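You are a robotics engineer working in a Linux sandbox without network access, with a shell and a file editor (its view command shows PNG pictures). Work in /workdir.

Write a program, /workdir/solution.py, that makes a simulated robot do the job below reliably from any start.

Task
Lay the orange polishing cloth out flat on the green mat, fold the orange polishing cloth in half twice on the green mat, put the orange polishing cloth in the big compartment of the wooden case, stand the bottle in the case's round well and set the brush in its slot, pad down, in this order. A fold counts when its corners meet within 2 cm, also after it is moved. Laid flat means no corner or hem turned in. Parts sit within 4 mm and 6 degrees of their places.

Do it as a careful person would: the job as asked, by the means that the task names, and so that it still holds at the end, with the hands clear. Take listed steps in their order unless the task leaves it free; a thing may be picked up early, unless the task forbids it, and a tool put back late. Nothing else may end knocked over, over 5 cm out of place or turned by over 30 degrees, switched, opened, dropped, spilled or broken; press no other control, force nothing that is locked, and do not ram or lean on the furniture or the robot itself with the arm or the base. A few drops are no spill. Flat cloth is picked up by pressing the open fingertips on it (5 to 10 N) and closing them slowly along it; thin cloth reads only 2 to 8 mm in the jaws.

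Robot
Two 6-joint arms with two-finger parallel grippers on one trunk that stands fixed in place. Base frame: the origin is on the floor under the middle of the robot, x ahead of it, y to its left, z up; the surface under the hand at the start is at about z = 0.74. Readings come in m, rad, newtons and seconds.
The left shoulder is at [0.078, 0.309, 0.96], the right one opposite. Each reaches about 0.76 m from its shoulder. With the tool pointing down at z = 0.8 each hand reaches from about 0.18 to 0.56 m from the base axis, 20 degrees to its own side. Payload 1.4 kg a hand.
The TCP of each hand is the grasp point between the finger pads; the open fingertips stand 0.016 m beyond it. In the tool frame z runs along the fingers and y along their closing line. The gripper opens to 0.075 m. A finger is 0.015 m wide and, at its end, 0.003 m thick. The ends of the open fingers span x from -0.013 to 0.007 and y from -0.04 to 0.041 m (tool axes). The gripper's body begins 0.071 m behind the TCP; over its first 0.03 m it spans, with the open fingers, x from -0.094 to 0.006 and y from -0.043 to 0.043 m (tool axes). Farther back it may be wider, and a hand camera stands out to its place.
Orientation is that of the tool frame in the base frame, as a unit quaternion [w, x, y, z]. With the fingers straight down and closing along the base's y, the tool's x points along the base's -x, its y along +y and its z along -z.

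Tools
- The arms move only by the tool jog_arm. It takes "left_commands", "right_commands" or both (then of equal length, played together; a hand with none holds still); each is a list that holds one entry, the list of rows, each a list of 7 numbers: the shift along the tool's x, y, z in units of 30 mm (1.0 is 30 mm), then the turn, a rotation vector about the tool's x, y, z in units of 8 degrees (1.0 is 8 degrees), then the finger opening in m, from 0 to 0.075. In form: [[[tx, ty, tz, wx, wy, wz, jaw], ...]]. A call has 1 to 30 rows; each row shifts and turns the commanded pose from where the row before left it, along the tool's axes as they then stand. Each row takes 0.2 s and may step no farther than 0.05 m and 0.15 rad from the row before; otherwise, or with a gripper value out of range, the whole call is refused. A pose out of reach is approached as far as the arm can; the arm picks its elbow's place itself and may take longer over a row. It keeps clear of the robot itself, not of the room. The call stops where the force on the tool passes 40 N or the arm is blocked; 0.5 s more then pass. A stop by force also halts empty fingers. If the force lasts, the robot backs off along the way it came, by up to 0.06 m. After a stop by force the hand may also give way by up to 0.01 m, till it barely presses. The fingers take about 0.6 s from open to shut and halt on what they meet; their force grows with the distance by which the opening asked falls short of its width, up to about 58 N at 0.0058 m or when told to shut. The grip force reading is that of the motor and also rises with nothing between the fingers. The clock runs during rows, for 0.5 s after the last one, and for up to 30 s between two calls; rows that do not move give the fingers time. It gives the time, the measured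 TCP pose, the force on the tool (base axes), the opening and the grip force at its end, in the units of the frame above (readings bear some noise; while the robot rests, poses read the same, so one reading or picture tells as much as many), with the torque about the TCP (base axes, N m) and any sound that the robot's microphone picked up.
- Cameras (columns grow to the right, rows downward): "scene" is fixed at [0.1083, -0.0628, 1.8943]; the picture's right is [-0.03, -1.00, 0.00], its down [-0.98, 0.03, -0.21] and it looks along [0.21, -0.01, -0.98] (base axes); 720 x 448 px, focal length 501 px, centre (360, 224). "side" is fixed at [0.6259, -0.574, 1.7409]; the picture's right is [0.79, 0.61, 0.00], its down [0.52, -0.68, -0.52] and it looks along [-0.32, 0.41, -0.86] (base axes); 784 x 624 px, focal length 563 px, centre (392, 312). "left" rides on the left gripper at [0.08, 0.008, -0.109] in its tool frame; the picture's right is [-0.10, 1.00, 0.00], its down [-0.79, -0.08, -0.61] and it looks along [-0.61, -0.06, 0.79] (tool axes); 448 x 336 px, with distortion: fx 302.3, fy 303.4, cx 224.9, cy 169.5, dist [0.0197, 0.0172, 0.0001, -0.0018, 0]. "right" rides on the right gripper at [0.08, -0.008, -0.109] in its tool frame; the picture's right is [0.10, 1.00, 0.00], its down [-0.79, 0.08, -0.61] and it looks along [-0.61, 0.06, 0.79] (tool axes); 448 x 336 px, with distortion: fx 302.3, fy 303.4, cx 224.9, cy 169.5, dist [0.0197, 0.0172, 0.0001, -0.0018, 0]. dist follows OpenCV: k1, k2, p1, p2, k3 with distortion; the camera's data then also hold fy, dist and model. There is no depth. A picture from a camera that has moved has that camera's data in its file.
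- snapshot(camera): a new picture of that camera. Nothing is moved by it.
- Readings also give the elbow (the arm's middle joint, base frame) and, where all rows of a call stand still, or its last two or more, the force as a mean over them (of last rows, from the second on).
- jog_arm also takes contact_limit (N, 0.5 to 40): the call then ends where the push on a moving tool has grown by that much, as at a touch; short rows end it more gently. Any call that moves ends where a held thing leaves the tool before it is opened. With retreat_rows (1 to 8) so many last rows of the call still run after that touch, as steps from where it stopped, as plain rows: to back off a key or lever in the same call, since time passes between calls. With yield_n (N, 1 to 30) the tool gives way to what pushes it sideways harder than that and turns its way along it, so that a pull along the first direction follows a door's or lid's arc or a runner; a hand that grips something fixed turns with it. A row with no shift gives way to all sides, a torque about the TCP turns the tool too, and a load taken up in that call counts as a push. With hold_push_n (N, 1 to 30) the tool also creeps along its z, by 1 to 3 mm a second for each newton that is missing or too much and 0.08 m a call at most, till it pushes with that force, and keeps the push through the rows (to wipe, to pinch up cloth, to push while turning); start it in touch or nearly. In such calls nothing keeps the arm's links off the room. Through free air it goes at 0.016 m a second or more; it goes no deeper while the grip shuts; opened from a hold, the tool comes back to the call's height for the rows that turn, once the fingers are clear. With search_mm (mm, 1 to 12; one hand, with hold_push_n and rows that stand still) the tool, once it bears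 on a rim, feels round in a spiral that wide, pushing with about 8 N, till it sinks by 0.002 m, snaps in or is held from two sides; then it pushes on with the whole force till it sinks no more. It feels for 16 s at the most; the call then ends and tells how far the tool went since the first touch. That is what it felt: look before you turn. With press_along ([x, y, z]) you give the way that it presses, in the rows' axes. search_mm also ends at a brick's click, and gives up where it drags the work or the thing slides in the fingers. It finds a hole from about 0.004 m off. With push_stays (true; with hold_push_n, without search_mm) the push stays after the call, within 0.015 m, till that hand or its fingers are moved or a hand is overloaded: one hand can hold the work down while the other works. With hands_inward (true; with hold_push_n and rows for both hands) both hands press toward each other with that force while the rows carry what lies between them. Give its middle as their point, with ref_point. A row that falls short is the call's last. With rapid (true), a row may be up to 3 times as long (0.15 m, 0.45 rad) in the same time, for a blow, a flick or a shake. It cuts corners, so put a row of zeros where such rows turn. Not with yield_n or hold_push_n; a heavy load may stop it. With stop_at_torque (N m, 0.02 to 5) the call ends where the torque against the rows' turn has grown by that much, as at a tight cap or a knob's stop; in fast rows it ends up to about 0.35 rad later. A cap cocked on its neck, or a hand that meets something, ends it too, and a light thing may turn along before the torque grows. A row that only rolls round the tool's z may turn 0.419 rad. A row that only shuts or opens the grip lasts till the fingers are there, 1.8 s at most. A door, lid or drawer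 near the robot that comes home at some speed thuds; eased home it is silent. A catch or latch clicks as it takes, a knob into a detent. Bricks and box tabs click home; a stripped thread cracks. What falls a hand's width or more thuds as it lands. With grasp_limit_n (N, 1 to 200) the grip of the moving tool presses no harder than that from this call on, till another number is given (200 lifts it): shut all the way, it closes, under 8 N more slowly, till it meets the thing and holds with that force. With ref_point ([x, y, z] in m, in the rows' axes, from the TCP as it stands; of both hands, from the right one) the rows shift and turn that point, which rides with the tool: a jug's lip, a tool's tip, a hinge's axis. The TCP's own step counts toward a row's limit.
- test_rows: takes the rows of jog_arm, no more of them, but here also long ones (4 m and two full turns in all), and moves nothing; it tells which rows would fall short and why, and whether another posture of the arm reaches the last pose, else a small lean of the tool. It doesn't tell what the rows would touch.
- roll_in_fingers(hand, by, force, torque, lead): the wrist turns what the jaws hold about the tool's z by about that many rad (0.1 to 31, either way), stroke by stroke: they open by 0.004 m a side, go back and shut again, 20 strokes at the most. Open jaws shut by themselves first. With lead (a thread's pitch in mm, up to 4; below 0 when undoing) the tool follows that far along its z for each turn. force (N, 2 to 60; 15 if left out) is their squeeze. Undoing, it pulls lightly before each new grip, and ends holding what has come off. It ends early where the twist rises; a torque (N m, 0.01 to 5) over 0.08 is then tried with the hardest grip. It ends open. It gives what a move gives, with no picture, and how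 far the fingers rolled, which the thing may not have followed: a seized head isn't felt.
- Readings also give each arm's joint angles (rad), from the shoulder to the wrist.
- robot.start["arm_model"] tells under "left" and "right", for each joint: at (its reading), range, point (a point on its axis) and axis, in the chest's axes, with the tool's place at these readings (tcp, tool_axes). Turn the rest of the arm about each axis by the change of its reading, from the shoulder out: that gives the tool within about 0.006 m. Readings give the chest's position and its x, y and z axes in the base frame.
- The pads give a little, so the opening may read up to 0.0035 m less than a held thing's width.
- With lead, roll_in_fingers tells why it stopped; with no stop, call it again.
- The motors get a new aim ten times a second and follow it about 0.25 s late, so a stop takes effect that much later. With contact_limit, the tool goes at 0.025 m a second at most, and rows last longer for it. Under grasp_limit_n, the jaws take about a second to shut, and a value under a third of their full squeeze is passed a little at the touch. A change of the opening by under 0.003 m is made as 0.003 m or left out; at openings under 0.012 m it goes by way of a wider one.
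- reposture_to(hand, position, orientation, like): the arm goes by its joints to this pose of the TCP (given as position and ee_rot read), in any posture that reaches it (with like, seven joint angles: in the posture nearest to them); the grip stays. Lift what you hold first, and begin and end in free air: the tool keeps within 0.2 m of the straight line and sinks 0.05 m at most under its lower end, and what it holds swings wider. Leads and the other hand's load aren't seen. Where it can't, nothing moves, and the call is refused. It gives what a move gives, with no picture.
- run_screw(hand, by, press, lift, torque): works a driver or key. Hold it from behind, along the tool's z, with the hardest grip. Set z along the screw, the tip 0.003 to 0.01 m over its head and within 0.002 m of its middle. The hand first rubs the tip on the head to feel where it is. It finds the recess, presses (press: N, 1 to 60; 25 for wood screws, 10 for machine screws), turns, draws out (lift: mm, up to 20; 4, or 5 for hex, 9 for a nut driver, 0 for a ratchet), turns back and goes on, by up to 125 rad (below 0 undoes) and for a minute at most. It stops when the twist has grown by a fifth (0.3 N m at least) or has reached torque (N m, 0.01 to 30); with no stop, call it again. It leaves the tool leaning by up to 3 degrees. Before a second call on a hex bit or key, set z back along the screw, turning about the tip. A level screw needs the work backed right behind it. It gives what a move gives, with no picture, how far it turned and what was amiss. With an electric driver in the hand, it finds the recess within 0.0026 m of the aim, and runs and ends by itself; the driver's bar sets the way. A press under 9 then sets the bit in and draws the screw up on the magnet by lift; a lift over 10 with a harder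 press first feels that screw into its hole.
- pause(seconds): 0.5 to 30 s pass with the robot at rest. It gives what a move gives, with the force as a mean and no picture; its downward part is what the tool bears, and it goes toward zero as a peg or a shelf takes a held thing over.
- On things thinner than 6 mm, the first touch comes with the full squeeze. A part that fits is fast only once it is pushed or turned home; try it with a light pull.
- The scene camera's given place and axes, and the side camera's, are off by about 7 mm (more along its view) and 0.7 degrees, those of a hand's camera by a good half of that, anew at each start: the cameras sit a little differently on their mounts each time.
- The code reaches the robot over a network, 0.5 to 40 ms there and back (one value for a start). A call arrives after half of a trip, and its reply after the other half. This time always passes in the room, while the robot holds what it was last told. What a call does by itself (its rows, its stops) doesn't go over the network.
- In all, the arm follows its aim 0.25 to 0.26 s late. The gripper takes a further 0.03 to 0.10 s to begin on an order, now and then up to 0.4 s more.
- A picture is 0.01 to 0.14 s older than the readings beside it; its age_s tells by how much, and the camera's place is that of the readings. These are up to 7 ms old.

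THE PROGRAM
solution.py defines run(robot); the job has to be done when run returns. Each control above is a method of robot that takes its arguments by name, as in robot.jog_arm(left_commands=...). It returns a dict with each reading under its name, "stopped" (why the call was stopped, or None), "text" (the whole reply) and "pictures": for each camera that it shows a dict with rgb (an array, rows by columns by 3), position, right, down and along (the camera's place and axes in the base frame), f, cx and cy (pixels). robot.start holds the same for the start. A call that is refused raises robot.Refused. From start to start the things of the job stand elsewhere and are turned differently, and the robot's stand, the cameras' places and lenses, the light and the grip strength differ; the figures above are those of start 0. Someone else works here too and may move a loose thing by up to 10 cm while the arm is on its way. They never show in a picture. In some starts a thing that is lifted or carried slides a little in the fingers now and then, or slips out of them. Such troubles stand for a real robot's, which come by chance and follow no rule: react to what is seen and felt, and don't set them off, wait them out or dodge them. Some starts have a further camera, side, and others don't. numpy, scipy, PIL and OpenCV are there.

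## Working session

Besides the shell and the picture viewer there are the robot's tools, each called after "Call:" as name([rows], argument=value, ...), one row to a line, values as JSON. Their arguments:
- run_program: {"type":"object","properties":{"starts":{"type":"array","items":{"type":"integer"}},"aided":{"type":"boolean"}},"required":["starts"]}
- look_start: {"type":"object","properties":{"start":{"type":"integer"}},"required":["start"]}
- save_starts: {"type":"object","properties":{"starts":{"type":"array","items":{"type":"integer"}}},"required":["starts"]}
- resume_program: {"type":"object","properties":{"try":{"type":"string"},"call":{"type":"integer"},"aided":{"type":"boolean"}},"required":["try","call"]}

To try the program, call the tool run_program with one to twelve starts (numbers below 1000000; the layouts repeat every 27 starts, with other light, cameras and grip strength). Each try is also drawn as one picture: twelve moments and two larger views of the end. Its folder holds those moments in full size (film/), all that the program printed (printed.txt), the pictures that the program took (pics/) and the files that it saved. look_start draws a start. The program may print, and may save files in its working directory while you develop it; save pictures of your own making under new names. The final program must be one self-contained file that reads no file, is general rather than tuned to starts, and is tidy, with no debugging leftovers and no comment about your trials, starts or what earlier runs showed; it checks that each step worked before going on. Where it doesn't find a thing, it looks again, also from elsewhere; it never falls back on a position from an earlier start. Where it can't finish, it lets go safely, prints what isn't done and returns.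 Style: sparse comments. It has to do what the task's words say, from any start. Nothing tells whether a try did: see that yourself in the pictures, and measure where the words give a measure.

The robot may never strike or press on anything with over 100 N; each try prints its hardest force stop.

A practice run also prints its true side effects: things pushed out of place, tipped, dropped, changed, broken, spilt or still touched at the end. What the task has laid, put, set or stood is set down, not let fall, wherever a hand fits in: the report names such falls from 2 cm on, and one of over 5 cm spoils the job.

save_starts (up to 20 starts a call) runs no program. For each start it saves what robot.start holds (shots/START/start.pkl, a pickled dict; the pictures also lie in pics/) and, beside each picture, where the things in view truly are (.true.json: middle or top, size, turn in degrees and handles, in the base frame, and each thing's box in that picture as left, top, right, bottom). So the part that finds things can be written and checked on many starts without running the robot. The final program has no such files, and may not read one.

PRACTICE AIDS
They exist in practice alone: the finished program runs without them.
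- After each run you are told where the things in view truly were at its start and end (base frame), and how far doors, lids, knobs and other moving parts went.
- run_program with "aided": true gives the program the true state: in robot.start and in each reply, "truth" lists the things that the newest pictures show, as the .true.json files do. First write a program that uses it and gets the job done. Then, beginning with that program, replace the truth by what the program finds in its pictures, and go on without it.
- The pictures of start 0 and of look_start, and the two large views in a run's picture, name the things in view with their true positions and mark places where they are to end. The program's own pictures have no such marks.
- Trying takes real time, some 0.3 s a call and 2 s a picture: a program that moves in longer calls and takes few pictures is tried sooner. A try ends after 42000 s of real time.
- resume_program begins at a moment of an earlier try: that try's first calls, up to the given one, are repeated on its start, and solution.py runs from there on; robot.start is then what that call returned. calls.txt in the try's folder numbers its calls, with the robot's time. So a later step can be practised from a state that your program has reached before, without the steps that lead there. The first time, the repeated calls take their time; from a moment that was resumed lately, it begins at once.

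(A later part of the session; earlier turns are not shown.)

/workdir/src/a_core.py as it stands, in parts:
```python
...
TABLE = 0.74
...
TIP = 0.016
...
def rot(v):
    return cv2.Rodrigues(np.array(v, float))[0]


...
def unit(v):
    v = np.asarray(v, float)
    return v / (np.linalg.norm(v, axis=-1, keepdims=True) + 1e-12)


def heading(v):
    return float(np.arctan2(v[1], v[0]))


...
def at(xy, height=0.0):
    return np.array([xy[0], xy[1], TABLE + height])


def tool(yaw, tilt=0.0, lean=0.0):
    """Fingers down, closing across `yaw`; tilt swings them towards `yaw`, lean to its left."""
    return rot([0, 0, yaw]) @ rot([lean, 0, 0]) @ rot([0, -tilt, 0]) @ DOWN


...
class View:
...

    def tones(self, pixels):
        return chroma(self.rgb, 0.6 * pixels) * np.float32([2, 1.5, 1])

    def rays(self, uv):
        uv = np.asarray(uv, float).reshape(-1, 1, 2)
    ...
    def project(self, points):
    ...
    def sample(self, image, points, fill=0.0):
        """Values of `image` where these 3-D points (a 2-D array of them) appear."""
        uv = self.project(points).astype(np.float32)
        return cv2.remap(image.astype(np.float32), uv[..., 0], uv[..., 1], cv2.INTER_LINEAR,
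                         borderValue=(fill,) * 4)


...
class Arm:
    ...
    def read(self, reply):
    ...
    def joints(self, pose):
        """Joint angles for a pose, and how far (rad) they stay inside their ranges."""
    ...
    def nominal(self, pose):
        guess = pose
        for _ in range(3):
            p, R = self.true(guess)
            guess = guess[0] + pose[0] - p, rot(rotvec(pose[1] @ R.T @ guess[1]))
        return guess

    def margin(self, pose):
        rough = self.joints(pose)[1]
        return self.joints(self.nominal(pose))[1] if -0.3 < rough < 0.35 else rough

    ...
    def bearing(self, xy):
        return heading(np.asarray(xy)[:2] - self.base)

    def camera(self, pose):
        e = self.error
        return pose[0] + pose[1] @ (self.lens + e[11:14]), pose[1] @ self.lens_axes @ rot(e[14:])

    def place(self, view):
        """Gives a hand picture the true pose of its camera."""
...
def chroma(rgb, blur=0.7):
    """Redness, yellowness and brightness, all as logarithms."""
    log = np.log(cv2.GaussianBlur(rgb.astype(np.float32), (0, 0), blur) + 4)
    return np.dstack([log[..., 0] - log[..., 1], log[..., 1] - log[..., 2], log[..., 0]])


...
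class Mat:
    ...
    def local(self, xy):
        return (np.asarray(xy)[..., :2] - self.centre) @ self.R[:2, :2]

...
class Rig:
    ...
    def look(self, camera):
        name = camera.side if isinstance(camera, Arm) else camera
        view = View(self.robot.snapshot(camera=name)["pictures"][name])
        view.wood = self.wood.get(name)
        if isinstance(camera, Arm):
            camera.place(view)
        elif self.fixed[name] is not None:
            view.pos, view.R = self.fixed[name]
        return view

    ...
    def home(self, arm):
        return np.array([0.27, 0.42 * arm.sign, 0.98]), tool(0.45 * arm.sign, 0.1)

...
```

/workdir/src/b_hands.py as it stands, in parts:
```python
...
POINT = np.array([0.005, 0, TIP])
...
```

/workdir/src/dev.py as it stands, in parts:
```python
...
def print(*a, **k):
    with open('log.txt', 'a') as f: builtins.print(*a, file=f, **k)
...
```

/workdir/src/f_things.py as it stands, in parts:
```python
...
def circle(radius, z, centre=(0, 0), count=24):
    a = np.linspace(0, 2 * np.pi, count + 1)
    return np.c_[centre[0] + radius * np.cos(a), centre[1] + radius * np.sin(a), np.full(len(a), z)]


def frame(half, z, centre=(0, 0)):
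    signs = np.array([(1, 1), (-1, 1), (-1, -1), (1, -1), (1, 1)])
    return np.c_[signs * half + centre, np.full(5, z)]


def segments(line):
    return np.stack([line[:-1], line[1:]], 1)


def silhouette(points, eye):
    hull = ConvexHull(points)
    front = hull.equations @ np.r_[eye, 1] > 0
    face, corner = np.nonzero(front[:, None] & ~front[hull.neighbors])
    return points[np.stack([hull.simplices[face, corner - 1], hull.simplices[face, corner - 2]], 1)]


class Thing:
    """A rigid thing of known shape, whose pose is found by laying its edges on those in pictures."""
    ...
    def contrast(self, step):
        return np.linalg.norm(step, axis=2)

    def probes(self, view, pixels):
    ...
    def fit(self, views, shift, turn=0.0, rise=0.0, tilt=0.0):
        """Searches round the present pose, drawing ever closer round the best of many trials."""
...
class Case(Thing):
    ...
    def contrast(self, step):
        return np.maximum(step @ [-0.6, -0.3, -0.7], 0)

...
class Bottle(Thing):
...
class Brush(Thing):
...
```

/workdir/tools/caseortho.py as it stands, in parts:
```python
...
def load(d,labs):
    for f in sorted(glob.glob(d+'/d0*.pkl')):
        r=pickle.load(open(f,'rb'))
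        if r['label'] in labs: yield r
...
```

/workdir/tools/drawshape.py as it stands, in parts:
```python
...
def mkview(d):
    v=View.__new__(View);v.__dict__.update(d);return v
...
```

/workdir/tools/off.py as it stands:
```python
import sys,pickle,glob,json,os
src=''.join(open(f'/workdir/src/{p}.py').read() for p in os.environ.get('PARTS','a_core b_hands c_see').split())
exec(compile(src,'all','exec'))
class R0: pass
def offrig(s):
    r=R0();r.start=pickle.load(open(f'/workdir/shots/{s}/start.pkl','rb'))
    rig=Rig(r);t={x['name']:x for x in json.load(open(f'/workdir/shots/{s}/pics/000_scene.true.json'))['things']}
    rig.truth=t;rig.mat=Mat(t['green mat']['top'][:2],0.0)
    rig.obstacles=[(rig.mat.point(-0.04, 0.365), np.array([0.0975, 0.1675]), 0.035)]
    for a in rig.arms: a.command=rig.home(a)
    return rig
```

Call:
run_program(starts=[0,21,5], aided=true)

```text
start 0: the program ran to its end; ended at 159 s after 116 calls; force stops 0; side effects: none; picture: runs/029_start0/film.png
truly, at the start (base frame, m): orange polishing cloth middle [0.447, -0.444, 0.756], its own corners [[0.411, -0.342, 0.741], [0.452, -0.416, 0.741], [0.53, -0.51, 0.741], [0.487, -0.414, 0.741]], 26% lying open; green mat top [0.475, -0.155, 0.74], turned -90.0 degrees; big compartment of the wooden case top [0.435, 0.198, 0.75], turned -90.0 degrees; cleaner bottle middle [0.5, 0.435, 0.789], turned -43.0 degrees; record brush middle [0.399, 0.332, 0.76], turned -81.0 degrees; cleaning job tray middle [0.435, 0.21, 0.747], turned -90.0 degrees; wooden case middle [0.435, 0.168, 0.758], turned -90.0 degrees
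truly, at the end (base frame, m): orange polishing cloth middle [0.447, -0.444, 0.756], its own corners [[0.411, -0.342, 0.741], [0.452, -0.416, 0.741], [0.53, -0.51, 0.741], [0.487, -0.414, 0.741]], 26% lying open; green mat top [0.475, -0.155, 0.74], turned -90.0 degrees; big compartment of the wooden case top [0.437, 0.152, 0.75], turned -90.0 degrees; cleaner bottle middle [0.464, 0.047, 0.787], turned -98.0 degrees; record brush middle [0.397, 0.097, 0.776], turned -93.0 degrees; cleaning job tray middle [0.437, 0.168, 0.747], turned -90.0 degrees; wooden case middle [0.437, 0.122, 0.758], turned -90.0 degrees

start 21: the program ran to its end; ended at 157 s after 116 calls; force stops 0; side effects: none; picture: runs/029_start21/film.png
truly, at the start (base frame, m): orange polishing cloth middle [0.498, -0.327, 0.757], its own corners [[0.483, -0.223, 0.741], [0.485, -0.309, 0.741], [0.556, -0.415, 0.741], [0.536, -0.292, 0.741]], 26% lying open; green mat top [0.575, -0.055, 0.74], turned -90.0 degrees; big compartment of the wooden case top [0.535, 0.298, 0.75], turned -90.0 degrees; cleaner bottle middle [0.585, 0.518, 0.789], turned -89.0 degrees; record brush middle [0.499, 0.432, 0.76], turned -81.0 degrees; cleaning job tray middle [0.535, 0.31, 0.747], turned -90.0 degrees; wooden case middle [0.535, 0.268, 0.758], turned -90.0 degrees
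truly, at the end (base frame, m): orange polishing cloth middle [0.498, -0.327, 0.757], its own corners [[0.483, -0.223, 0.741], [0.485, -0.309, 0.741], [0.556, -0.415, 0.741], [0.536, -0.292, 0.741]], 26% lying open; green mat top [0.575, -0.055, 0.74], turned -90.0 degrees; big compartment of the wooden case top [0.493, 0.318, 0.756], turned -98.0 degrees; cleaner bottle middle [0.557, 0.297, 0.768], turned -8.0 degrees; record brush middle [0.454, 0.206, 0.778], turned -98.0 degrees; wooden case middle [0.489, 0.288, 0.764], turned -98.0 degrees; cleaning job tray middle [0.52, 0.312, 0.747], turned -91.0 degrees; channel one fader middle [0.534, -0.698, 0.789], slid to 0.0 (shut 0.0, open 0.07)
truly, parts that move: channel one fader slides from 0 (shut) to 70 (open) mm: 0 at the start, 0 to 0 on the way, 0 at the end; channel two fader slides from 0 (shut) to 70 (open) mm: 8 at the start, 8 to 8 on the way, 8 at the end

start 5: the program ran to its end; ended at 160 s after 117 calls; force stops 0; side effects: none; picture: runs/029_start5/film.png
truly, at the start (base frame, m): orange polishing cloth middle [0.467, -0.252, 0.757], its own corners [[0.46, -0.149, 0.741], [0.478, -0.227, 0.741], [0.525, -0.346, 0.741], [0.504, -0.221, 0.75]], 23% lying open; green mat top [0.475, 0.045, 0.74], turned -90.0 degrees; big compartment of the wooden case top [0.435, 0.398, 0.75], turned -90.0 degrees; cleaner bottle middle [0.495, 0.646, 0.789], turned -20.0 degrees; record brush middle [0.399, 0.532, 0.76], turned -81.0 degrees; cleaning job tray middle [0.435, 0.41, 0.747], turned -90.0 degrees; wooden case middle [0.435, 0.368, 0.758], turned -90.0 degrees
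truly, at the end (base frame, m): orange polishing cloth middle [0.467, -0.252, 0.757], its own corners [[0.46, -0.149, 0.741], [0.478, -0.227, 0.741], [0.525, -0.346, 0.741], [0.504, -0.221, 0.75]], 23% lying open; green mat top [0.475, 0.045, 0.74], turned -90.0 degrees; big compartment of the wooden case top [0.428, 0.355, 0.75], turned -89.0 degrees; cleaner bottle middle [0.403, 0.24, 0.77], turned -100.0 degrees; record brush middle [0.4, 0.303, 0.765], turned -104.0 degrees; cleaning job tray middle [0.434, 0.37, 0.747], turned -89.0 degrees; wooden case middle [0.428, 0.325, 0.758], turned -89.0 degrees; channel one fader middle [0.435, -0.597, 0.789], slid to 0.0 (shut 0.0, open 0.07); channel two fader middle [0.431, -0.628, 0.789], slid to 0.008 (shut 0.0, open 0.07); channel three fader middle [0.416, -0.655, 0.789], slid to 0.004 (shut 0.0, open 0.07); channel four fader middle [0.401, -0.681, 0.789], slid to 0.0 (shut 0.0, open 0.07); channel five fader middle [0.397, -0.712, 0.789], slid to 0.008 (shut 0.0, open 0.07); channel six fader middle [0.382, -0.738, 0.789], slid to 0.004 (shut 0.0, open 0.07); effect fader middle [0.367, -0.764, 0.789], slid to 0.0 (shut 0.0, open 0.07); group fader middle [0.354, -0.796, 0.789], slid to 0.0 (shut 0.0, open 0.07); mixer effect mute button middle [0.385, -0.79, 0.787], slid to -0.0 (shut 0.0, open 0.002)
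truly, parts that move: channel one fader slides from 0 (shut) to 70 (open) mm: 0 at the start, 0 to 0 on the way, 0 at the end; channel two fader slides from 0 (shut) to 70 (open) mm: 8 at the start, 8 to 8 on the way, 8 at the end; channel three fader slides from 0 (shut) to 70 (open) mm: 4 at the start, 4 to 4 on the way, 4 at the end; channel four fader slides from 0 (shut) to 70 (open) mm: 0 at the start, 0 to 0 on the way, 0 at the end; channel five fader slides from 0 (shut) to 70 (open) mm: 8 at the start, 8 to 8 on the way, 8 at the end; channel six fader slides from 0 (shut) to 70 (open) mm: 4 at the start, 4 to 4 on the way, 4 at the end; effect fader slides from 0 (shut) to 70 (open) mm: 0 at the start, 0 to 0 on the way, 0 at the end; group fader slides from 0 (shut) to 70 (open) mm: 0 at the start, 0 to 0 on the way, 0 at the end
```

```bash
cd /workdir && cut -c1-400 runs/029_start0/log.txt | head -70; cat runs/029_start0/printed.txt | tail -5
```

```text
[37 43s] cal open 0.26 top 51 [[-64,-187,1],[-23,-261,1],[55,-355,1],[12,-259,1]] w [749, 749]
case [424, 168, 740] 0.6113747991281172
  [41] coarse    bottle err [-0.8  1.   0. ] s0.71 tilt 0.0/0 yaw 0.0/47.0 true in case [65, 267, 49]
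  [43] case      case   err [0.4 1.2 0. ] s0.42 tilt 0.0/0 yaw -0.1/0.0 true in case [0, 0, 18]
  [45] close     bottle err [-1.2  0.7  0. ] s0.59 tilt 0.0/0 yaw 0.0/47.0 true in case [65, 267, 49]
tilt 0.3
  [47] near      bottle err [-3.2  2.1  0. ] s0.60 tilt 0.0/0 yaw 17.6/47.0 true in case [65, 267, 49]
     settle [ 2.8  0.4 -2.8] [ 0.09 -0.16  0.18]
     settle [-0.1 -1.2  0.2] [ 0.09 -0.17  0.18]
     settle [-2.  -0.3  0.8] [ 0.09  0.45 -0.28]
     settle [-0.8  0.6  0.6] [ 0.01  0.08 -0.18]
  [53] between   bottle err [-3.1  1.   0. ] s0.59 tilt 0.0/0 yaw 17.6/47.0 true in case [65, 267, 49]
width 0.0323 21.1
  [56] gripped   bottle err [-2.3  0.9  0. ] s0.59 tilt 0.0/0 yaw 17.6/47.0 true in case [64, 268, 49]
hold [0, 0, 57]
     settle [ 0.7 -2.1 -1.1] [-0.26 -0.12 -0.25]
     settle [ 1.3 -1.1  2. ] [-0.11 -0.62  0.18]
     settle [-1.6  0.4  2. ] [0.11 0.16 0.18]
     settle [0.1 0.4 3. ] [-0.11 -0.14  0.28]
  [63] expected  bottle err [-1.7  0.4 -0.9] s0.00 tilt 0.4/0 yaw -27.1/3.0 true in case [56, -84, 86]
  [63] carried   bottle err [-2.   0.4 -0.5] s0.66 tilt 1.3/0 yaw -27.1/3.0 true in case [56, -84, 86]
  [63] case      case   err [-0.8  0.2  0. ] s0.34 tilt 0.0/0 yaw -0.3/0.0 true in case [0, 0, 18]
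[63 73s] over open 0.26 top 51 [[-64,-187,1],[-23,-261,1],[55,-355,1],[12,-259,1]] w [323, 749]
     settle [ 0.8 -1.9  1.1] [-0.28 -0.33  0.05]
     settle [ 0.8 -1.8  1.1] [-0.05 -0.4  -0.02]
     settle [-0.6  0.4  1.5] [ 0.09  0.05 -0.01]
     settle [0.5 0.5 1.6] [-0.07 -0.02  0.09]
  [69] above     bottle err [-2.2  0.3 -1.5] s0.00 tilt 0.1/0 yaw -27.6/2.0 true in case [56, -86, 83]
time: 96.1
left_position: [0.4958, 0.087, 0.8207]
left_ee_rot: [0.163, 0.254, 0.952, -0.041]
left_wrist_force: [0.7, 0.2, 8.7]
left_mean force: [-1.28, 0.67, 7.59]
left_wrist_torque: [0.16, -0.1, 0.03]
left_grip_width: 0.0323
left_grasp_force: 21.6
left_joint angles: [0.454, 0.796, 0.0, 1.349, 0.658, 1.553, -0.065]
left_elbow: [0.2469, 0.2081, 1.1451]
right_position: [0.2799, -0.4207, 0.9809]
right_ee_rot: [0.038, 0.242, 0.969, -0.029]
right_wrist_force: [0.5, 0.1, -0.1]
right_mean force: [0.57, -0.27, 0.22]
right_wrist_torque: [0.0, 0.0, 0.02]
right_grip_width: 0.0749
right_grasp_force: 0.0
right_joint angles: [-0.476, 0.003, 0.0, 1.806, 1.243, 1.611, 0.01]
right_elbow: [0.0789, -0.3101, 1.2239]
left joints allow a turn about the tool's z of: [1.92, -2.094]
the left tool went since the first touch: [0.0009, 0.0004, -0.0008]
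chest position: [-0.0002, 0.0, 0.96]
chest axes: [[1.0, 0.0, 0.0002], [0.0, 1.0, 0.0], [-0.0002, 0.0, 1.0]]
  [71] seated    bottle err [-1.6  1.9 -2.8] s0.00 tilt 4.2/5 yaw -26.8/3.0 true in case [58, -86, 78]
  [76] end       bottle err [23.1 -7.8 15.2] s0.34 tilt 3.4/90 yaw -27.5/-19.0 true in case [22, -72, 47]
[76 100s] stowed open 0.26 top 51 [[-64,-187,1],[-23,-261,1],[55,-355,1],[12,-259,1]] w [749, 749]
case [426, 168, 740] 0.532923712453707
  [80] coarse    brush  err [-0.6  0.6  0. ] s0.73 tilt 0.0/0 yaw 8.1/9.0 true in case [-37, 165, 20]
  [82] case      case   err [-0.2 -0.1  0. ] s0.35 tilt 0.0/0 yaw -0.5/0.0 true in case [0, 0, 18]
  [84] close     brush  err [-1.3  0.4  0. ] s0.68 tilt 0.0/0 yaw 8.8/9.0 true in case [-37, 165, 20]
tilt 0.3
  [86] near      brush  err [1.  1.9 0. ] s0.67 tilt 0.0/0 yaw 8.9/9.0 true in case [-37, 165, 20]
     settle [15.6 -2.4 10.7] [-1.01 -3.94  0.65]
     settle [15.  -2.2 10.4] [-0.66 -3.58  0.48]
     settle [-10.1  -1.6   4.3] [-0.09  1.73 -0.19]
     settle [-4.4  0.4 -0.6] [ 0.16  1.06 -0.15]
  [92] between   brush  err [1.8 0.8 0. ] s0.67 tilt 0.0/0 yaw 8.7/9.0 true in case [-37, 165, 20]
width 0.0296 22.4
  [95] gripped   brush  err [1.5 1.1 0. ] s0.63 tilt 0.0/0 yaw 8.8/9.0 true in case [-37, 165, 20]
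hold [-2, 0, 31]
     settle [ 11.2 -18.6  11.4] [-3.69 -3.06 -0.18]
     settle [ 7.4 -6.9 11.5] [-1.01 -2.13 -0.11]
```

```bash
cd /workdir && grep -E "above|seated|since|carried|gripped|tilt 0" runs/029_start21/log.txt runs/029_start5/log.txt | cut -d: -f2- | grep -E "above|seated|since|carried|^tilt"; python3 - <<'E'
import glob,pickle,cv2,numpy as np
ims=[]
for s in (0,21,5):
  for f in sorted(glob.glob(f'/workdir/runs/029_start{s}/d0*.pkl')):
    r=pickle.load(open(f,'rb'))
    if r['label'] in('carried','seated'):
        im=r['views'][0]['rgb'][:230,110:350,::-1]
        ims.append(np.clip(255*(cv2.resize(im,(400,383),interpolation=cv2.INTER_CUBIC)/255)**0.7,0,255).astype(np.uint8))
cv2.imwrite('/workdir/view/t.png',np.vstack([np.hstack(ims[i:i+4]) for i in (0,4,8)]))
E
```

```text
tilt 0.5499999999999999
  [63] carried   bottle err [ 1.7  1.3 -2.6] s0.66 tilt 1.9/0 yaw -12.8/-34.0 true in case [53, -91, 84]
  [69] above     bottle err [0.2 1.6 0.2] s0.00 tilt 0.3/0 yaw -13.0/-34.0 true in case [55, -91, 82]
the left tool went since the first touch: [0.0002, 0.0001, -0.0006]
  [71] seated    bottle err [-0.3  1.  -2. ] s0.00 tilt 12.0/3 yaw -13.7/-35.0 true in case [65, -93, 79]
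tilt 0.3
  [102] carried   brush  err [1.4 2.3 0.9] s0.63 tilt 2.1/0 yaw -0.4/0.0 true in case [-30, -85, 54]
  [108] above     brush  err [ 3.7  1.3 -0.5] s0.00 tilt 0.2/0 yaw -0.9/-1.0 true in case [-30, -84, 39]
the left tool went since the first touch: [0.0009, 0.0006, -0.0059]
  [110] seated    brush  err [ 2.6  2.5 -3.1] s0.00 tilt 9.8/8 yaw -0.9/-1.0 true in case [-23, -85, 32]
tilt 0.44999999999999996
  [63] carried   bottle err [-0.8  1.2 -2.6] s0.65 tilt 1.5/0 yaw -3.6/29.0 true in case [58, -86, 87]
  [69] above     bottle err [-3.   1.  -0.9] s0.00 tilt 0.1/0 yaw -3.6/29.0 true in case [56, -86, 84]
the left tool went since the first touch: [0.0006, -0.0004, -0.0009]
  [71] seated    bottle err [-3.6 -0.1 -2.5] s0.00 tilt 6.7/7 yaw -3.1/30.0 true in case [63, -85, 78]
tilt 0.3
  [102] carried   brush  err [-1.7  1.  -1.1] s0.60 tilt 6.8/1 yaw 0.4/0.0 true in case [-31, -43, 54]
  [108] above     brush  err [ 3.6 -0.2 -8.4] s0.00 tilt 0.6/1 yaw 1.5/1.0 true in case [-35, -44, 46]
the left tool went since the first touch: [0.0005, 0.0017, -0.0023]
  [110] seated    brush  err [ 4.2  0.1 -8. ] s0.00 tilt 7.1/3 yaw 1.8/2.0 true in case [-34, -43, 45]
```

View /workdir/view/t.png

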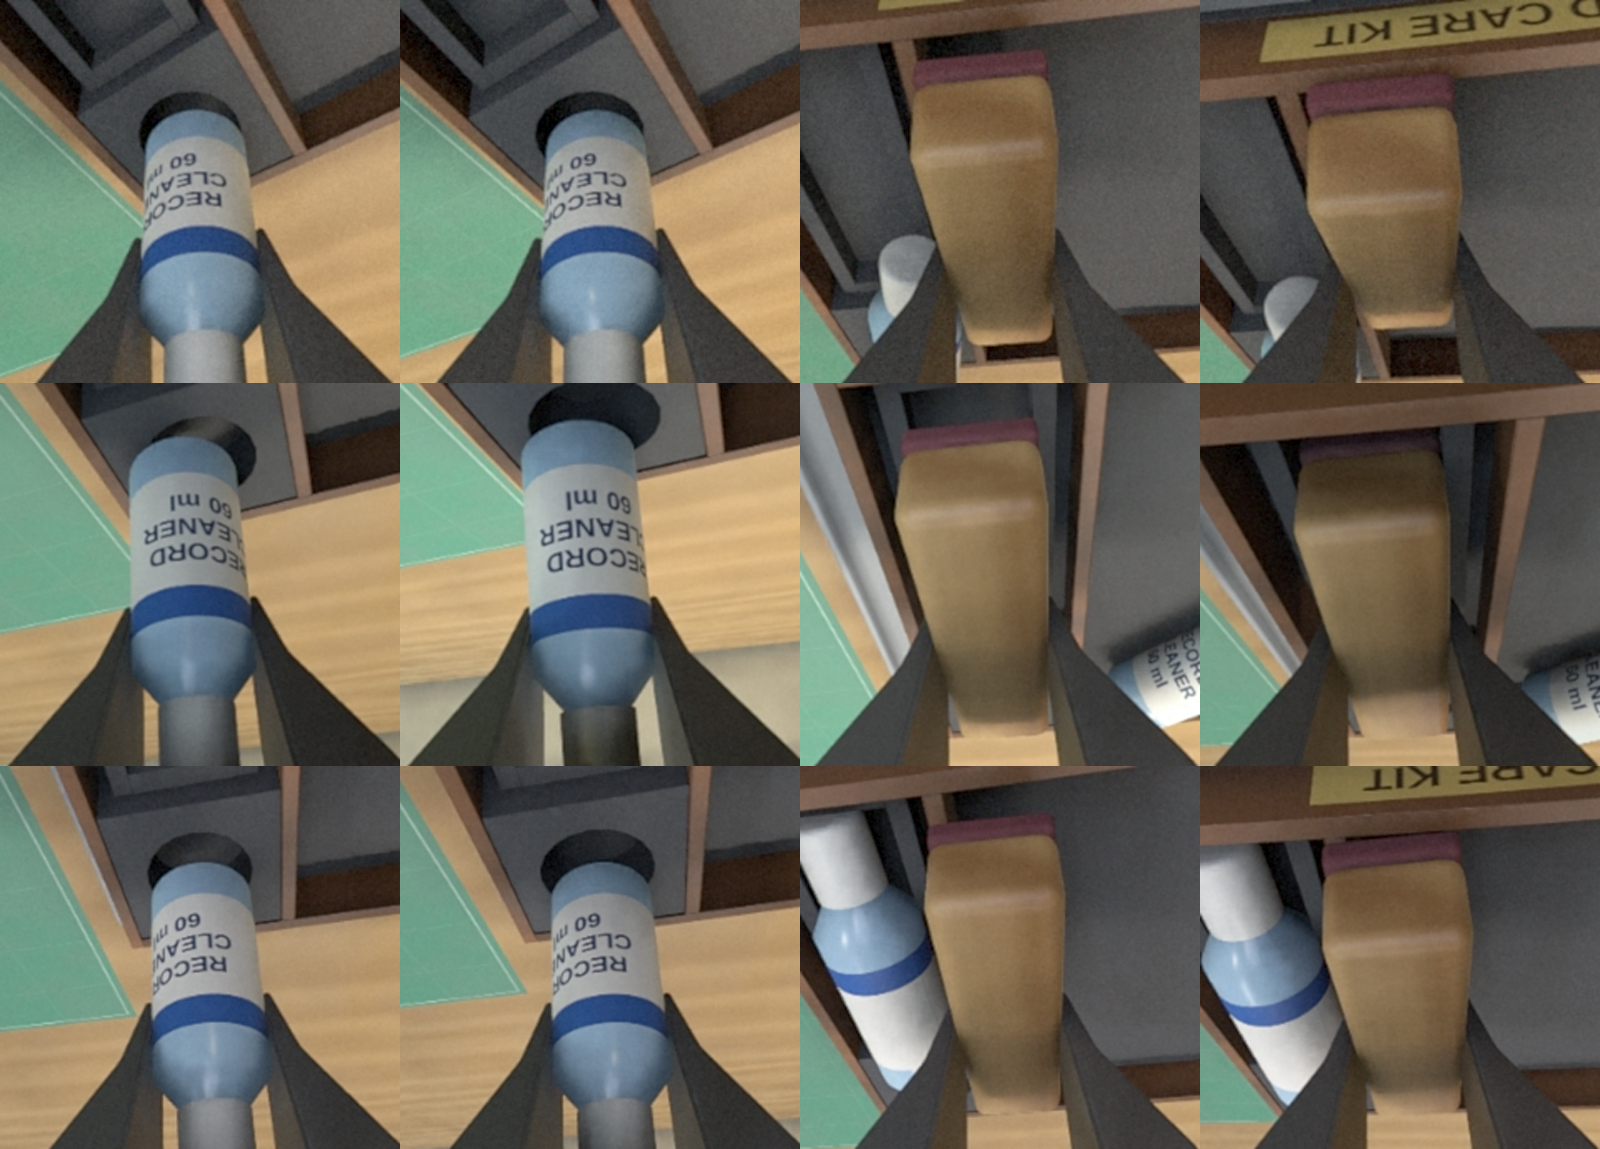

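```bash
cd /workdir && python3 - <<'E'
p='/workdir/src/a_core.py';s=open(p).read()
s=s.replace("""
    def tones(self, pixels):
        return chroma(self.rgb, 0.6 * pixels) * np.float32([2, 1.5, 1])
""","""        self.hidden = np.zeros(self.rgb.shape[:2], np.uint8)

    def hide(self, points):
        hull = cv2.convexHull(np.round(self.project(points)).astype(np.int32))
        cv2.fillConvexPoly(self.hidden, hull, 1)
        cv2.polylines(self.hidden, [hull], True, 1, 4)

    def tones(self, pixels):
        tones = chroma(self.rgb, 0.6 * pixels) * np.float32([2, 1.5, 1])
        return np.where(self.hidden[..., None], np.nan, tones)
""")
s=s.replace("""            camera.place(view)
""","""            camera.place(view)
            for side, part in product((1, -1), FINGER):
                view.hide(view.tool[0] + ((part + [0, camera.width / 2, 0]) * [1, side, 1]) @ view.tool[1].T)
""")
s=s.replace("""SAG = ""","""FINGER = [np.array([(x, y, z) for z, low, high, thick in part for x in (low, high) for y in (0, thick)]) for part in (
    ((TIP, -0.013, 0.007, 0.004), (-0.005, -0.02, 0.008, 0.008)),
    ((-0.005, -0.02, 0.008, 0.008), (-0.07, -0.04, 0.02, 0.03)))]
SAG = """)
open(p,'w').write(s)
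E
cd tools && cat > over.py <<'E'
import os;os.environ['PARTS']='a_core b_hands c_see f_things'
from caseortho import *
def prep(r,w):
    v=mkview(r['views'][0]);v.hidden=np.zeros(v.rgb.shape[:2],np.uint8)
    for side, part in product((1, -1), FINGER): v.hide(v.tool[0] + ((part + [0, w / 2, 0]) * [1, side, 1]) @ v.tool[1].T)
    return v
def show(v,things,k=1.5,hid=True):
    im=np.clip(255*(cv2.resize(v.rgb[...,::-1],None,fx=k,fy=k,interpolation=cv2.INTER_CUBIC)/255)**0.7,0,255).astype(np.uint8)
    if hid and hasattr(v,'hidden'):
        for c in cv2.findContours(v.hidden,cv2.RETR_LIST,cv2.CHAIN_APPROX_NONE)[0]: cv2.polylines(im,[((c+0.5)*k).astype(np.int32)],True,(0,255,255),1)
    for t in things:
        P,w=t.probes(v,0)
        for p in v.project(t.p+P[:len(w)]@t.R.T): cv2.circle(im,tuple(np.clip(((p+0.5)*k-0.5)*16,-1e5,1e5).astype(int).tolist()),14,(0,0,255),-1,8,4)
    return im
def thing(r): return globals()[r['thing'][0]](*r['thing'][1:])
if __name__=='__main__':
  ims=[]
  for r in load('../runs/029_start21',['case','carried']):
    t=thing(r);ims.append(show(prep(r,0.075 if r['label']=='case' else 0.032),[t]))
  cv2.imwrite('../view/t.png',np.vstack([np.hstack(ims[:2]),np.hstack(ims[2:4])]))
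E
python3 over.py
```

```text
(no output)
```

View /workdir/view/t.png

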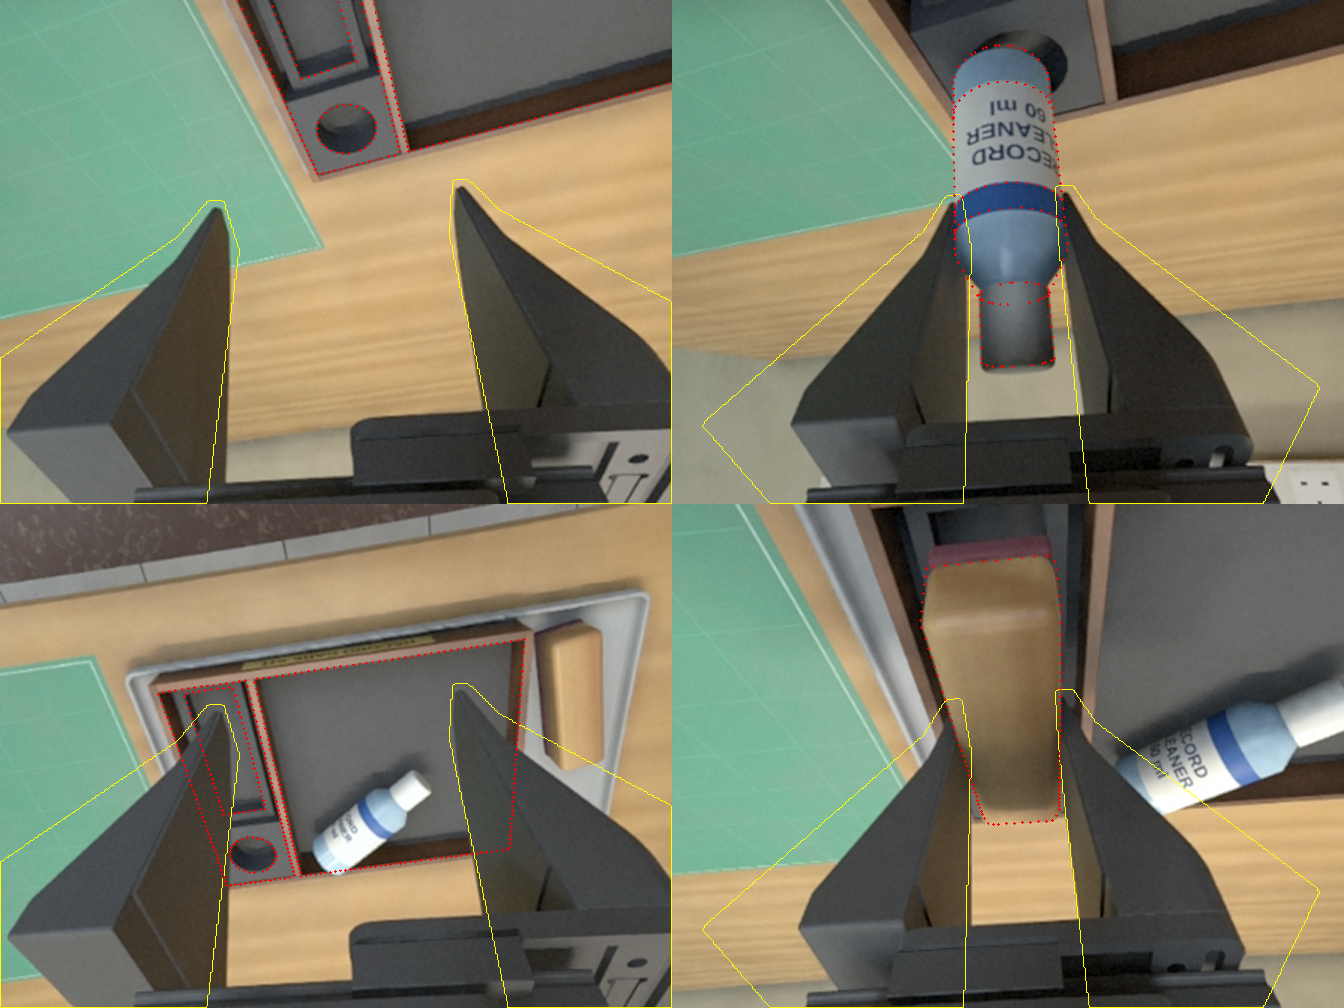

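```bash
cd /workdir && grep -vE "^(left|right|chest|time)" runs/029_start21/log.txt | cut -c1-200 | head -40
```

```text
[37 42s] cal open 0.26 top 51 [[-92,-168,1],[-90,-254,1],[-19,-360,1],[-39,-237,1]] w [752, 752]
case [539, 268, 740] 0.5450322432455239
  [41] coarse    bottle err [1.4 2.  0. ] s0.65 tilt 0.0/0 yaw 0.0/1.0 true in case [50, 250, 49]
  [43] case      case   err [-0.9 -3.3  0. ] s0.42 tilt 0.0/0 yaw -0.8/0.0 true in case [0, 0, 18]
  [45] close     bottle err [-0.4  1.1  0. ] s0.62 tilt 0.0/0 yaw 0.0/1.0 true in case [50, 250, 49]
tilt 0.5499999999999999
  [47] near      bottle err [-1.9  3.7  0. ] s0.58 tilt 0.0/0 yaw 22.5/1.0 true in case [50, 250, 49]
     settle [ 1.1  1.9 -1.8] [ 0.01 -0.3  -0.02]
     settle [-1.3 -0.9 -1.2] [ 0.02  0.43 -0.09]
     settle [-0.1 -0.4  2.7] [ 0.06 -0.04  0.01]
     settle [-0.1  0.2  2.9] [-0.07 -0.06  0.08]
  [53] between   bottle err [-2.4  3.4  0. ] s0.58 tilt 0.0/0 yaw 22.5/1.0 true in case [50, 250, 49]
width 0.0324 20.9
  [56] gripped   bottle err [-2.   2.2  0. ] s0.57 tilt 0.0/0 yaw 22.5/1.0 true in case [50, 251, 49]
hold [0, 0, 60]
     settle [ 1.9 -0.1 -1.6] [-0.15 -0.19  0.11]
     settle [ 1.8 -0.1  2.8] [-0.1  -0.57  0.13]
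     settle [-0.4  0.1  2.8] [-0.03 -0.1   0.14]
     settle [ 0.1 -0.   1.6] [-0.09 -0.45 -0.23]
  [63] expected  bottle err [0.2 1.6 0.1] s0.00 tilt 0.1/0 yaw -12.8/-34.0 true in case [53, -91, 84]
  [63] carried   bottle err [ 1.7  1.3 -2.6] s0.66 tilt 1.9/0 yaw -12.8/-34.0 true in case [53, -91, 84]
  [63] case      case   err [ 1.1 -2.9  0. ] s0.26 tilt 0.0/0 yaw -0.7/0.0 true in case [0, 0, 18]
[63 71s] over open 0.26 top 51 [[-92,-168,1],[-90,-254,1],[-19,-360,1],[-39,-237,1]] w [324, 752]
     settle [2.8 0.5 0.9] [ 0.1  -0.59 -0.05]
     settle [0.9 0.8 0.5] [ 0.09 -0.   -0.09]
     settle [-0.5  0.1  0.7] [ 0.08 -0.   -0.09]
     settle [0.2 0.1 0.7] [-0.11 -0.09  0.1 ]
  [69] above     bottle err [0.2 1.6 0.2] s0.00 tilt 0.3/0 yaw -13.0/-34.0 true in case [55, -91, 82]
the left tool went since the first touch: [0.0002, 0.0001, -0.0006]
  [71] seated    bottle err [-0.3  1.  -2. ] s0.00 tilt 12.0/3 yaw -13.7/-35.0 true in case [65, -93, 79]
  [76] end       bottle err [ -21.4 -109.5   13. ] s0.39 tilt 22.9/90 yaw -14.2/127.0 true in case [41, 9, 27]
[76 99s] stowed open 0.26 top 51 [[-92,-168,1],[-90,-254,1],[-19,-360,1],[-39,-237,1]] w [744, 752]
case [533, 281, 740] 0.5507390387519133
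  [80] coarse    brush  err [-0.1  2.9  0. ] s0.70 tilt 0.0/0 yaw 8.6/9.0 true in case [-32, 151, 20]
   ! 81 left hand out of reach, approached as far as the arm can: row 7 (row 7: joint 4 at its end (1 is at the shoulder); short by 0.01 m and 0.017 rad)
  [82] case      case   err [-0.5  0.5  0. ] s0.48 tilt 0.0/0 yaw -0.6/-1.0 true in case [0, 0, 18]
  [84] close     brush  err [1.8 1.7 0. ] s0.68 tilt 0.0/0 yaw 9.0/9.0 true in case [-32, 151, 20]
tilt 0.3
  [86] near      brush  err [1.3 3.2 0. ] s0.60 tilt 0.0/0 yaw 9.0/9.0 true in case [-32, 151, 20]
     settle [-3.5  2.3 -0.7] [ 0.25  0.43 -0.05]
```

```bash
cd /workdir && sed -n 76,84p runs/029_start21/calls.txt | cut -c1-300; cd tools; python3 - <<'E'
import os;os.environ['PARTS']='a_core b_hands c_see f_things'
from over import *
from off import offrig
rig=offrig(21);a=rig.left
for r in load('../runs/029_start21',['case']):
    v=r['views'][0];print(v['tool'][0],a.joints(v['reading']))
print(a.joints(rig.home(a)))
print({k:[(j['range']) for j in v['joints']] if 'joints' in v else v.keys() for k,v in rig.robot.start['arm_model'].items() if k=='left'})
for s in (0,21,5):
  for r in load(f'../runs/029_start{s}',['carried']):
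    v=prep(r,0.032);t=thing(r);T=r['truth']
    v.hide(t.p+(t.body if isinstance(t,Bottle) else np.vstack([t.block,frame((0.048,0.015),0)]))@t.R.T)
    c=Case(at(tr(r,T['wooden case']['centre'])+[0.002,-0.003]),rot([0,0,r['mat'][1]+np.radians(T['wooden case']['yaw']+90)]))
    for rise in (0,0.002):
        c.fit([v],0.003,0.01,rise);name='cleaner bottle' if isinstance(t,Bottle) else 'record brush'
        ct=t.p+t.R[:,2]*(0.049 if isinstance(t,Bottle) else 0.015)
        print(s,name,np.round(np.r_[c.local(ct),ct[2]-c.p[2]]*1000,1),np.round((np.array(T[name]['centre'])-T['wooden case']['centre']+[0,0,0.018])*1000),'%.2f %.1f'%(c.score,np.degrees(heading(c.R[:,0]))))
E
```

```text
76 99.4 s snapshot
77 102.3 s jog_arm
78 102.3 s snapshot
79 102.3 s snapshot
80 104.9 s snapshot
81 107.9 s jog_arm
82 107.9 s snapshot
83 109.7 s jog_arm
84 109.7 s snapshot
[0.52717172 0.18873298 0.90899493] (array([ 0.22693354,  0.92054755,  0.76931176,  1.2732    ,  1.56261954,
       -0.05464483]), np.float64(0.10772470252499802))
[0.4231586  0.27918877 0.91939535] (array([ 0.073226  ,  0.77282771,  1.03902161,  1.54255941,  1.60431866,
       -0.02981457]), np.float64(-0.007559405897685556))
(array([-0.51216525, -0.0402613 ,  1.85238814,  1.2296577 ,  1.56459411,
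       -0.06185548]), np.float64(0.3053423024439734))
{'left': dict_keys(['at', 'range', 'point', 'axis', 'slides', 'tcp', 'tool_axes'])}
0 cleaner bottle [ 55.1 -83.7  85.5] [ 56. -84.  86.] 0.34 -0.1
0 cleaner bottle [ 55.6 -83.9  84.8] [ 56. -84.  86.] 0.35 -0.2
0 record brush [-32.  -36.9  52.9] [-33. -39.  49.] 0.39 0.3
0 record brush [-31.7 -37.1  52.4] [-33. -39.  49.] 0.39 0.0
21 cleaner bottle [ 55.2 -91.4  81.4] [ 53. -91.  84.] 0.32 -0.6
21 cleaner bottle [ 56.3 -91.6  80.5] [ 53. -91.  84.] 0.32 -0.8
21 record brush [-29.2 -84.6  54.9] [-30. -85.  54.] 0.35 -0.9
21 record brush [-29.5 -84.7  55.3] [-30. -85.  54.] 0.35 -0.7
5 cleaner bottle [ 59.2 -85.8  84.4] [ 58. -86.  87.] 0.33 -0.6
5 cleaner bottle [ 59.4 -85.8  84.1] [ 58. -86.  87.] 0.33 -0.7
5 record brush [-32.8 -42.3  52.9] [-31. -43.  54.] 0.36 1.0
5 record brush [-32.7 -42.4  52.8] [-31. -43.  54.] 0.36 1.0
```

```bash
cd /workdir/tools; python3 - <<'E'
import os;os.environ['PARTS']='a_core b_hands c_see f_things'
from off import *
rig=offrig(21);a=rig.left
st=pickle.load(open('../runs/029_start21/state.pkl','rb'));a.error=st[76]['arms'][0][0]
print(np.round(a.error,3))
point=at([0.506,0.196],0.03)
for tilt in np.arange(-0.1, 0.3, 0.05):
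    R = tool(a.bearing(point), tilt)
    sight, p = R @ unit([-0.42, 0, 1]), point - R @ a.lens
    pose = p + sight * (TABLE + 0.15 - (p + R @ POINT)[2]) / sight[2], R
    print(round(tilt,2),np.round(pose[0],3),round(a.margin(pose),2),np.round(a.joints(a.nominal(pose))[0],2))
print(rig.robot.start['arm_model']['left']['range'])
E
grep -n "out of reach" -r /workdir/runs/027_start*/log.txt | cut -c1-220 | head
```

```text
[-0.016  0.004  0.001 -0.002 -0.01   0.007 -0.001 -0.008 -0.071  0.012
  0.067 -0.    -0.001 -0.001  0.002  0.002  0.002]
-0.1 [0.496 0.19  0.905] -1.21 [ 0.24  1.24  0.24  1.84  1.56 -0.05]
-0.05 [0.489 0.192 0.906] -1.16 [ 0.24  1.22  0.24  1.81  1.56 -0.05]
0.0 [0.482 0.194 0.906] -0.09 [ 0.24  1.06  0.54  1.62  1.56 -0.05]
0.05 [0.474 0.195 0.906] 0.1 [ 0.24  0.89  0.84  1.44  1.56 -0.05]
0.1 [0.467 0.197 0.906] 0.22 [ 0.24  0.77  1.04  1.3   1.56 -0.05]
0.15 [0.459 0.199 0.907] 0.28 [ 0.24  0.67  1.21  1.18  1.56 -0.05]
0.2 [0.45  0.201 0.907] 0.38 [ 0.24  0.58  1.35  1.08  1.56 -0.05]
0.25 [0.442 0.203 0.907] 0.43 [ 0.24  0.5   1.49  0.98  1.56 -0.05]
[[-2.58309, 3.01942], [-1.53589, 2.05949], [0.0, 0.0], [0.03491, 3.05433], [-1.53589, 1.53589], [0.03491, 3.10669], [-2.05949, 2.05949]]
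/workdir/runs/027_start12/log.txt:9:   ! 70 right hand out of reach, approached as far as the arm can: row 2 (row 2: the arm would meet the other arm; short by 0.012 m and 0.0 rad)
/workdir/runs/027_start12/log.txt:11:   ! 72 right hand out of reach, approached as far as the arm can: row 1 (row 1: the arm would meet the other arm; short by 0.02 m and 0.087 rad)
/workdir/runs/027_start12/log.txt:12:   ! 75 right hand out of reach, approached as far as the arm can: row 2 (row 2: the arm would meet the other arm; short by 0.006 m and 0.0 rad)
/workdir/runs/027_start12/log.txt:14:   ! 77 right hand out of reach, approached as far as the arm can: row 1 (row 1: the arm would meet the other arm; short by 0.022 m and 0.087 rad)
/workdir/runs/027_start12/log.txt:15:   ! 80 right hand out of reach, approached as far as the arm can: row 2 (row 2: the arm would meet the other arm; short by 0.009 m and 0.0 rad)
/workdir/runs/027_start12/log.txt:17:   ! 82 right hand out of reach, approached as far as the arm can: row 1 (row 1: the arm would meet the other arm; short by 0.02 m and 0.07 rad)
/workdir/runs/027_start12/log.txt:18:   ! 84 right hand out of reach, approached as far as the arm can: row 1 (row 1: the arm would meet the other arm; short by 0.019 m and 0.07 rad)
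/workdir/runs/027_start21/log.txt:7:   ! 62 left hand out of reach, approached as far as the arm can: row 11 (row 11: the arm is stretched; short by 0.015 m and 0.052 rad)
```

```bash
cd /workdir/tools; cat > shapefit.py <<'E'
import os;os.environ['PARTS']='a_core b_hands c_see f_things'
from over import *
from scipy.optimize import minimize
def score(t,v,T):
    P,w=t.probes(v,1.0);seen=v.sample(T,(t.p+P@t.R.T)[None],np.nan)
    st=t.contrast(seen[:,:len(w)]-seen[:,len(w):]);ok=np.isfinite(st[0])
    return (st/(st+0.25))[0][ok]@w[ok]/w[ok].sum()
kind=sys.argv[1];data=[]
for s in (0,21,5):
  for r in load(f'../runs/029_start{s}',['close','near','between','gripped']):
    if r['thing'][0]==kind:
        v=prep(r,0.032 if r['label']=='gripped' else 0.075 if kind=='Bottle' or r['label']=='close' else 0.05);data.append((thing(r),v,v.tones(1.0)))
if kind=='Bottle':
    x=np.array([16,17,66,10.5,79,10,98,16,52,60,17.0])
    def setp(x):
        x=x/1000
        Bottle.body=np.vstack([circle(x[0],0,count=48),circle(x[1],0.002,count=48),circle(x[1],x[2],count=48),circle(x[3],x[4],count=48)]);Bottle.cap=np.vstack([circle(x[5],x[4],count=48),circle(x[5],x[6],count=48)])
        def edges(self,eye):
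            rings=np.vstack([segments(circle(x[10],z,count=48)) for z in x[7:10]]);f=(rings[:,0,:2]*(eye-rings[:,0])[:,:2]).sum(1)>0
            return np.vstack([silhouette(self.body,eye),silhouette(self.cap,eye),rings[f]])
        Bottle.edges=edges
else:
    x=np.array([47,14,6,48,15,8,25,46.5,12.5,29,45,10,30.])
    def setp(x):
        x=x/1000
        Brush.block=np.vstack([frame(x[0:2],x[2]),frame(x[3:5],x[5]),frame(x[3:5],x[6]),frame(x[7:9],x[9]),frame(x[10:12],x[12])])
Thing.spacing=0.0015
f=lambda:np.mean([score(*d) for d in data])
for it in range(4):
    setp(x)
    for t,v,T in data: t.fit([v],0.001,0.01*(kind=='Brush'))
    best=f()
    for i in range(len(x)):
        for d in (1,-1,0.4,-0.4,0.15,-0.15):
            y=x.copy();y[i]+=d;setp(y);s=f()
            if s>best: best,x=s,y
    print(round(best,4),np.round(x,2))
setp(x)
ims=[show(v,[t],2.2)[0:520,330:700] for t,v,T in data[1::4]+data[3::4]]
cv2.imwrite('../view/%s.png'%kind,np.hstack(ims[:4]))
E
python3 shapefit.py Bottle & python3 shapefit.py Brush; wait; python3 -c "
import cv2,numpy as np
cv2.imwrite('../view/t.png',np.vstack([cv2.imread('../view/Bottle.png'),cv2.imread('../view/Brush.png')]))"
```

```text
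0.6795 [47.25 14.4   5.85 46.45 15.    9.25 25.85 46.5  12.5  29.   44.   10.
 30.4 ]
0.6818 [47.25 13.4   5.85 46.2  15.   10.4  25.85 46.5  12.35 29.   43.85 10.
 30.4 ]
0.6822 [47.25 13.4   5.85 46.2  15.   10.4  25.85 46.5  12.35 29.   43.85 10.
 30.4 ]
0.6827 [47.25 13.4   5.85 46.2  15.   10.4  25.85 46.5  12.35 29.   43.85 10.
 30.4 ]
0.6341 [15.   16.75 66.15  9.9  77.45 10.25 99.   16.   51.55 59.25 17.  ]
0.6399 [14.   16.75 66.55  8.9  77.45 10.25 98.85 15.75 51.3  59.1  17.  ]
0.6424 [14.   16.75 66.7   8.5  77.45 10.25 98.85 15.6  51.15 59.1  17.  ]
0.6431 [14.   16.75 66.7   8.5  77.45 10.25 98.7  15.45 51.15 58.95 17.  ]
```

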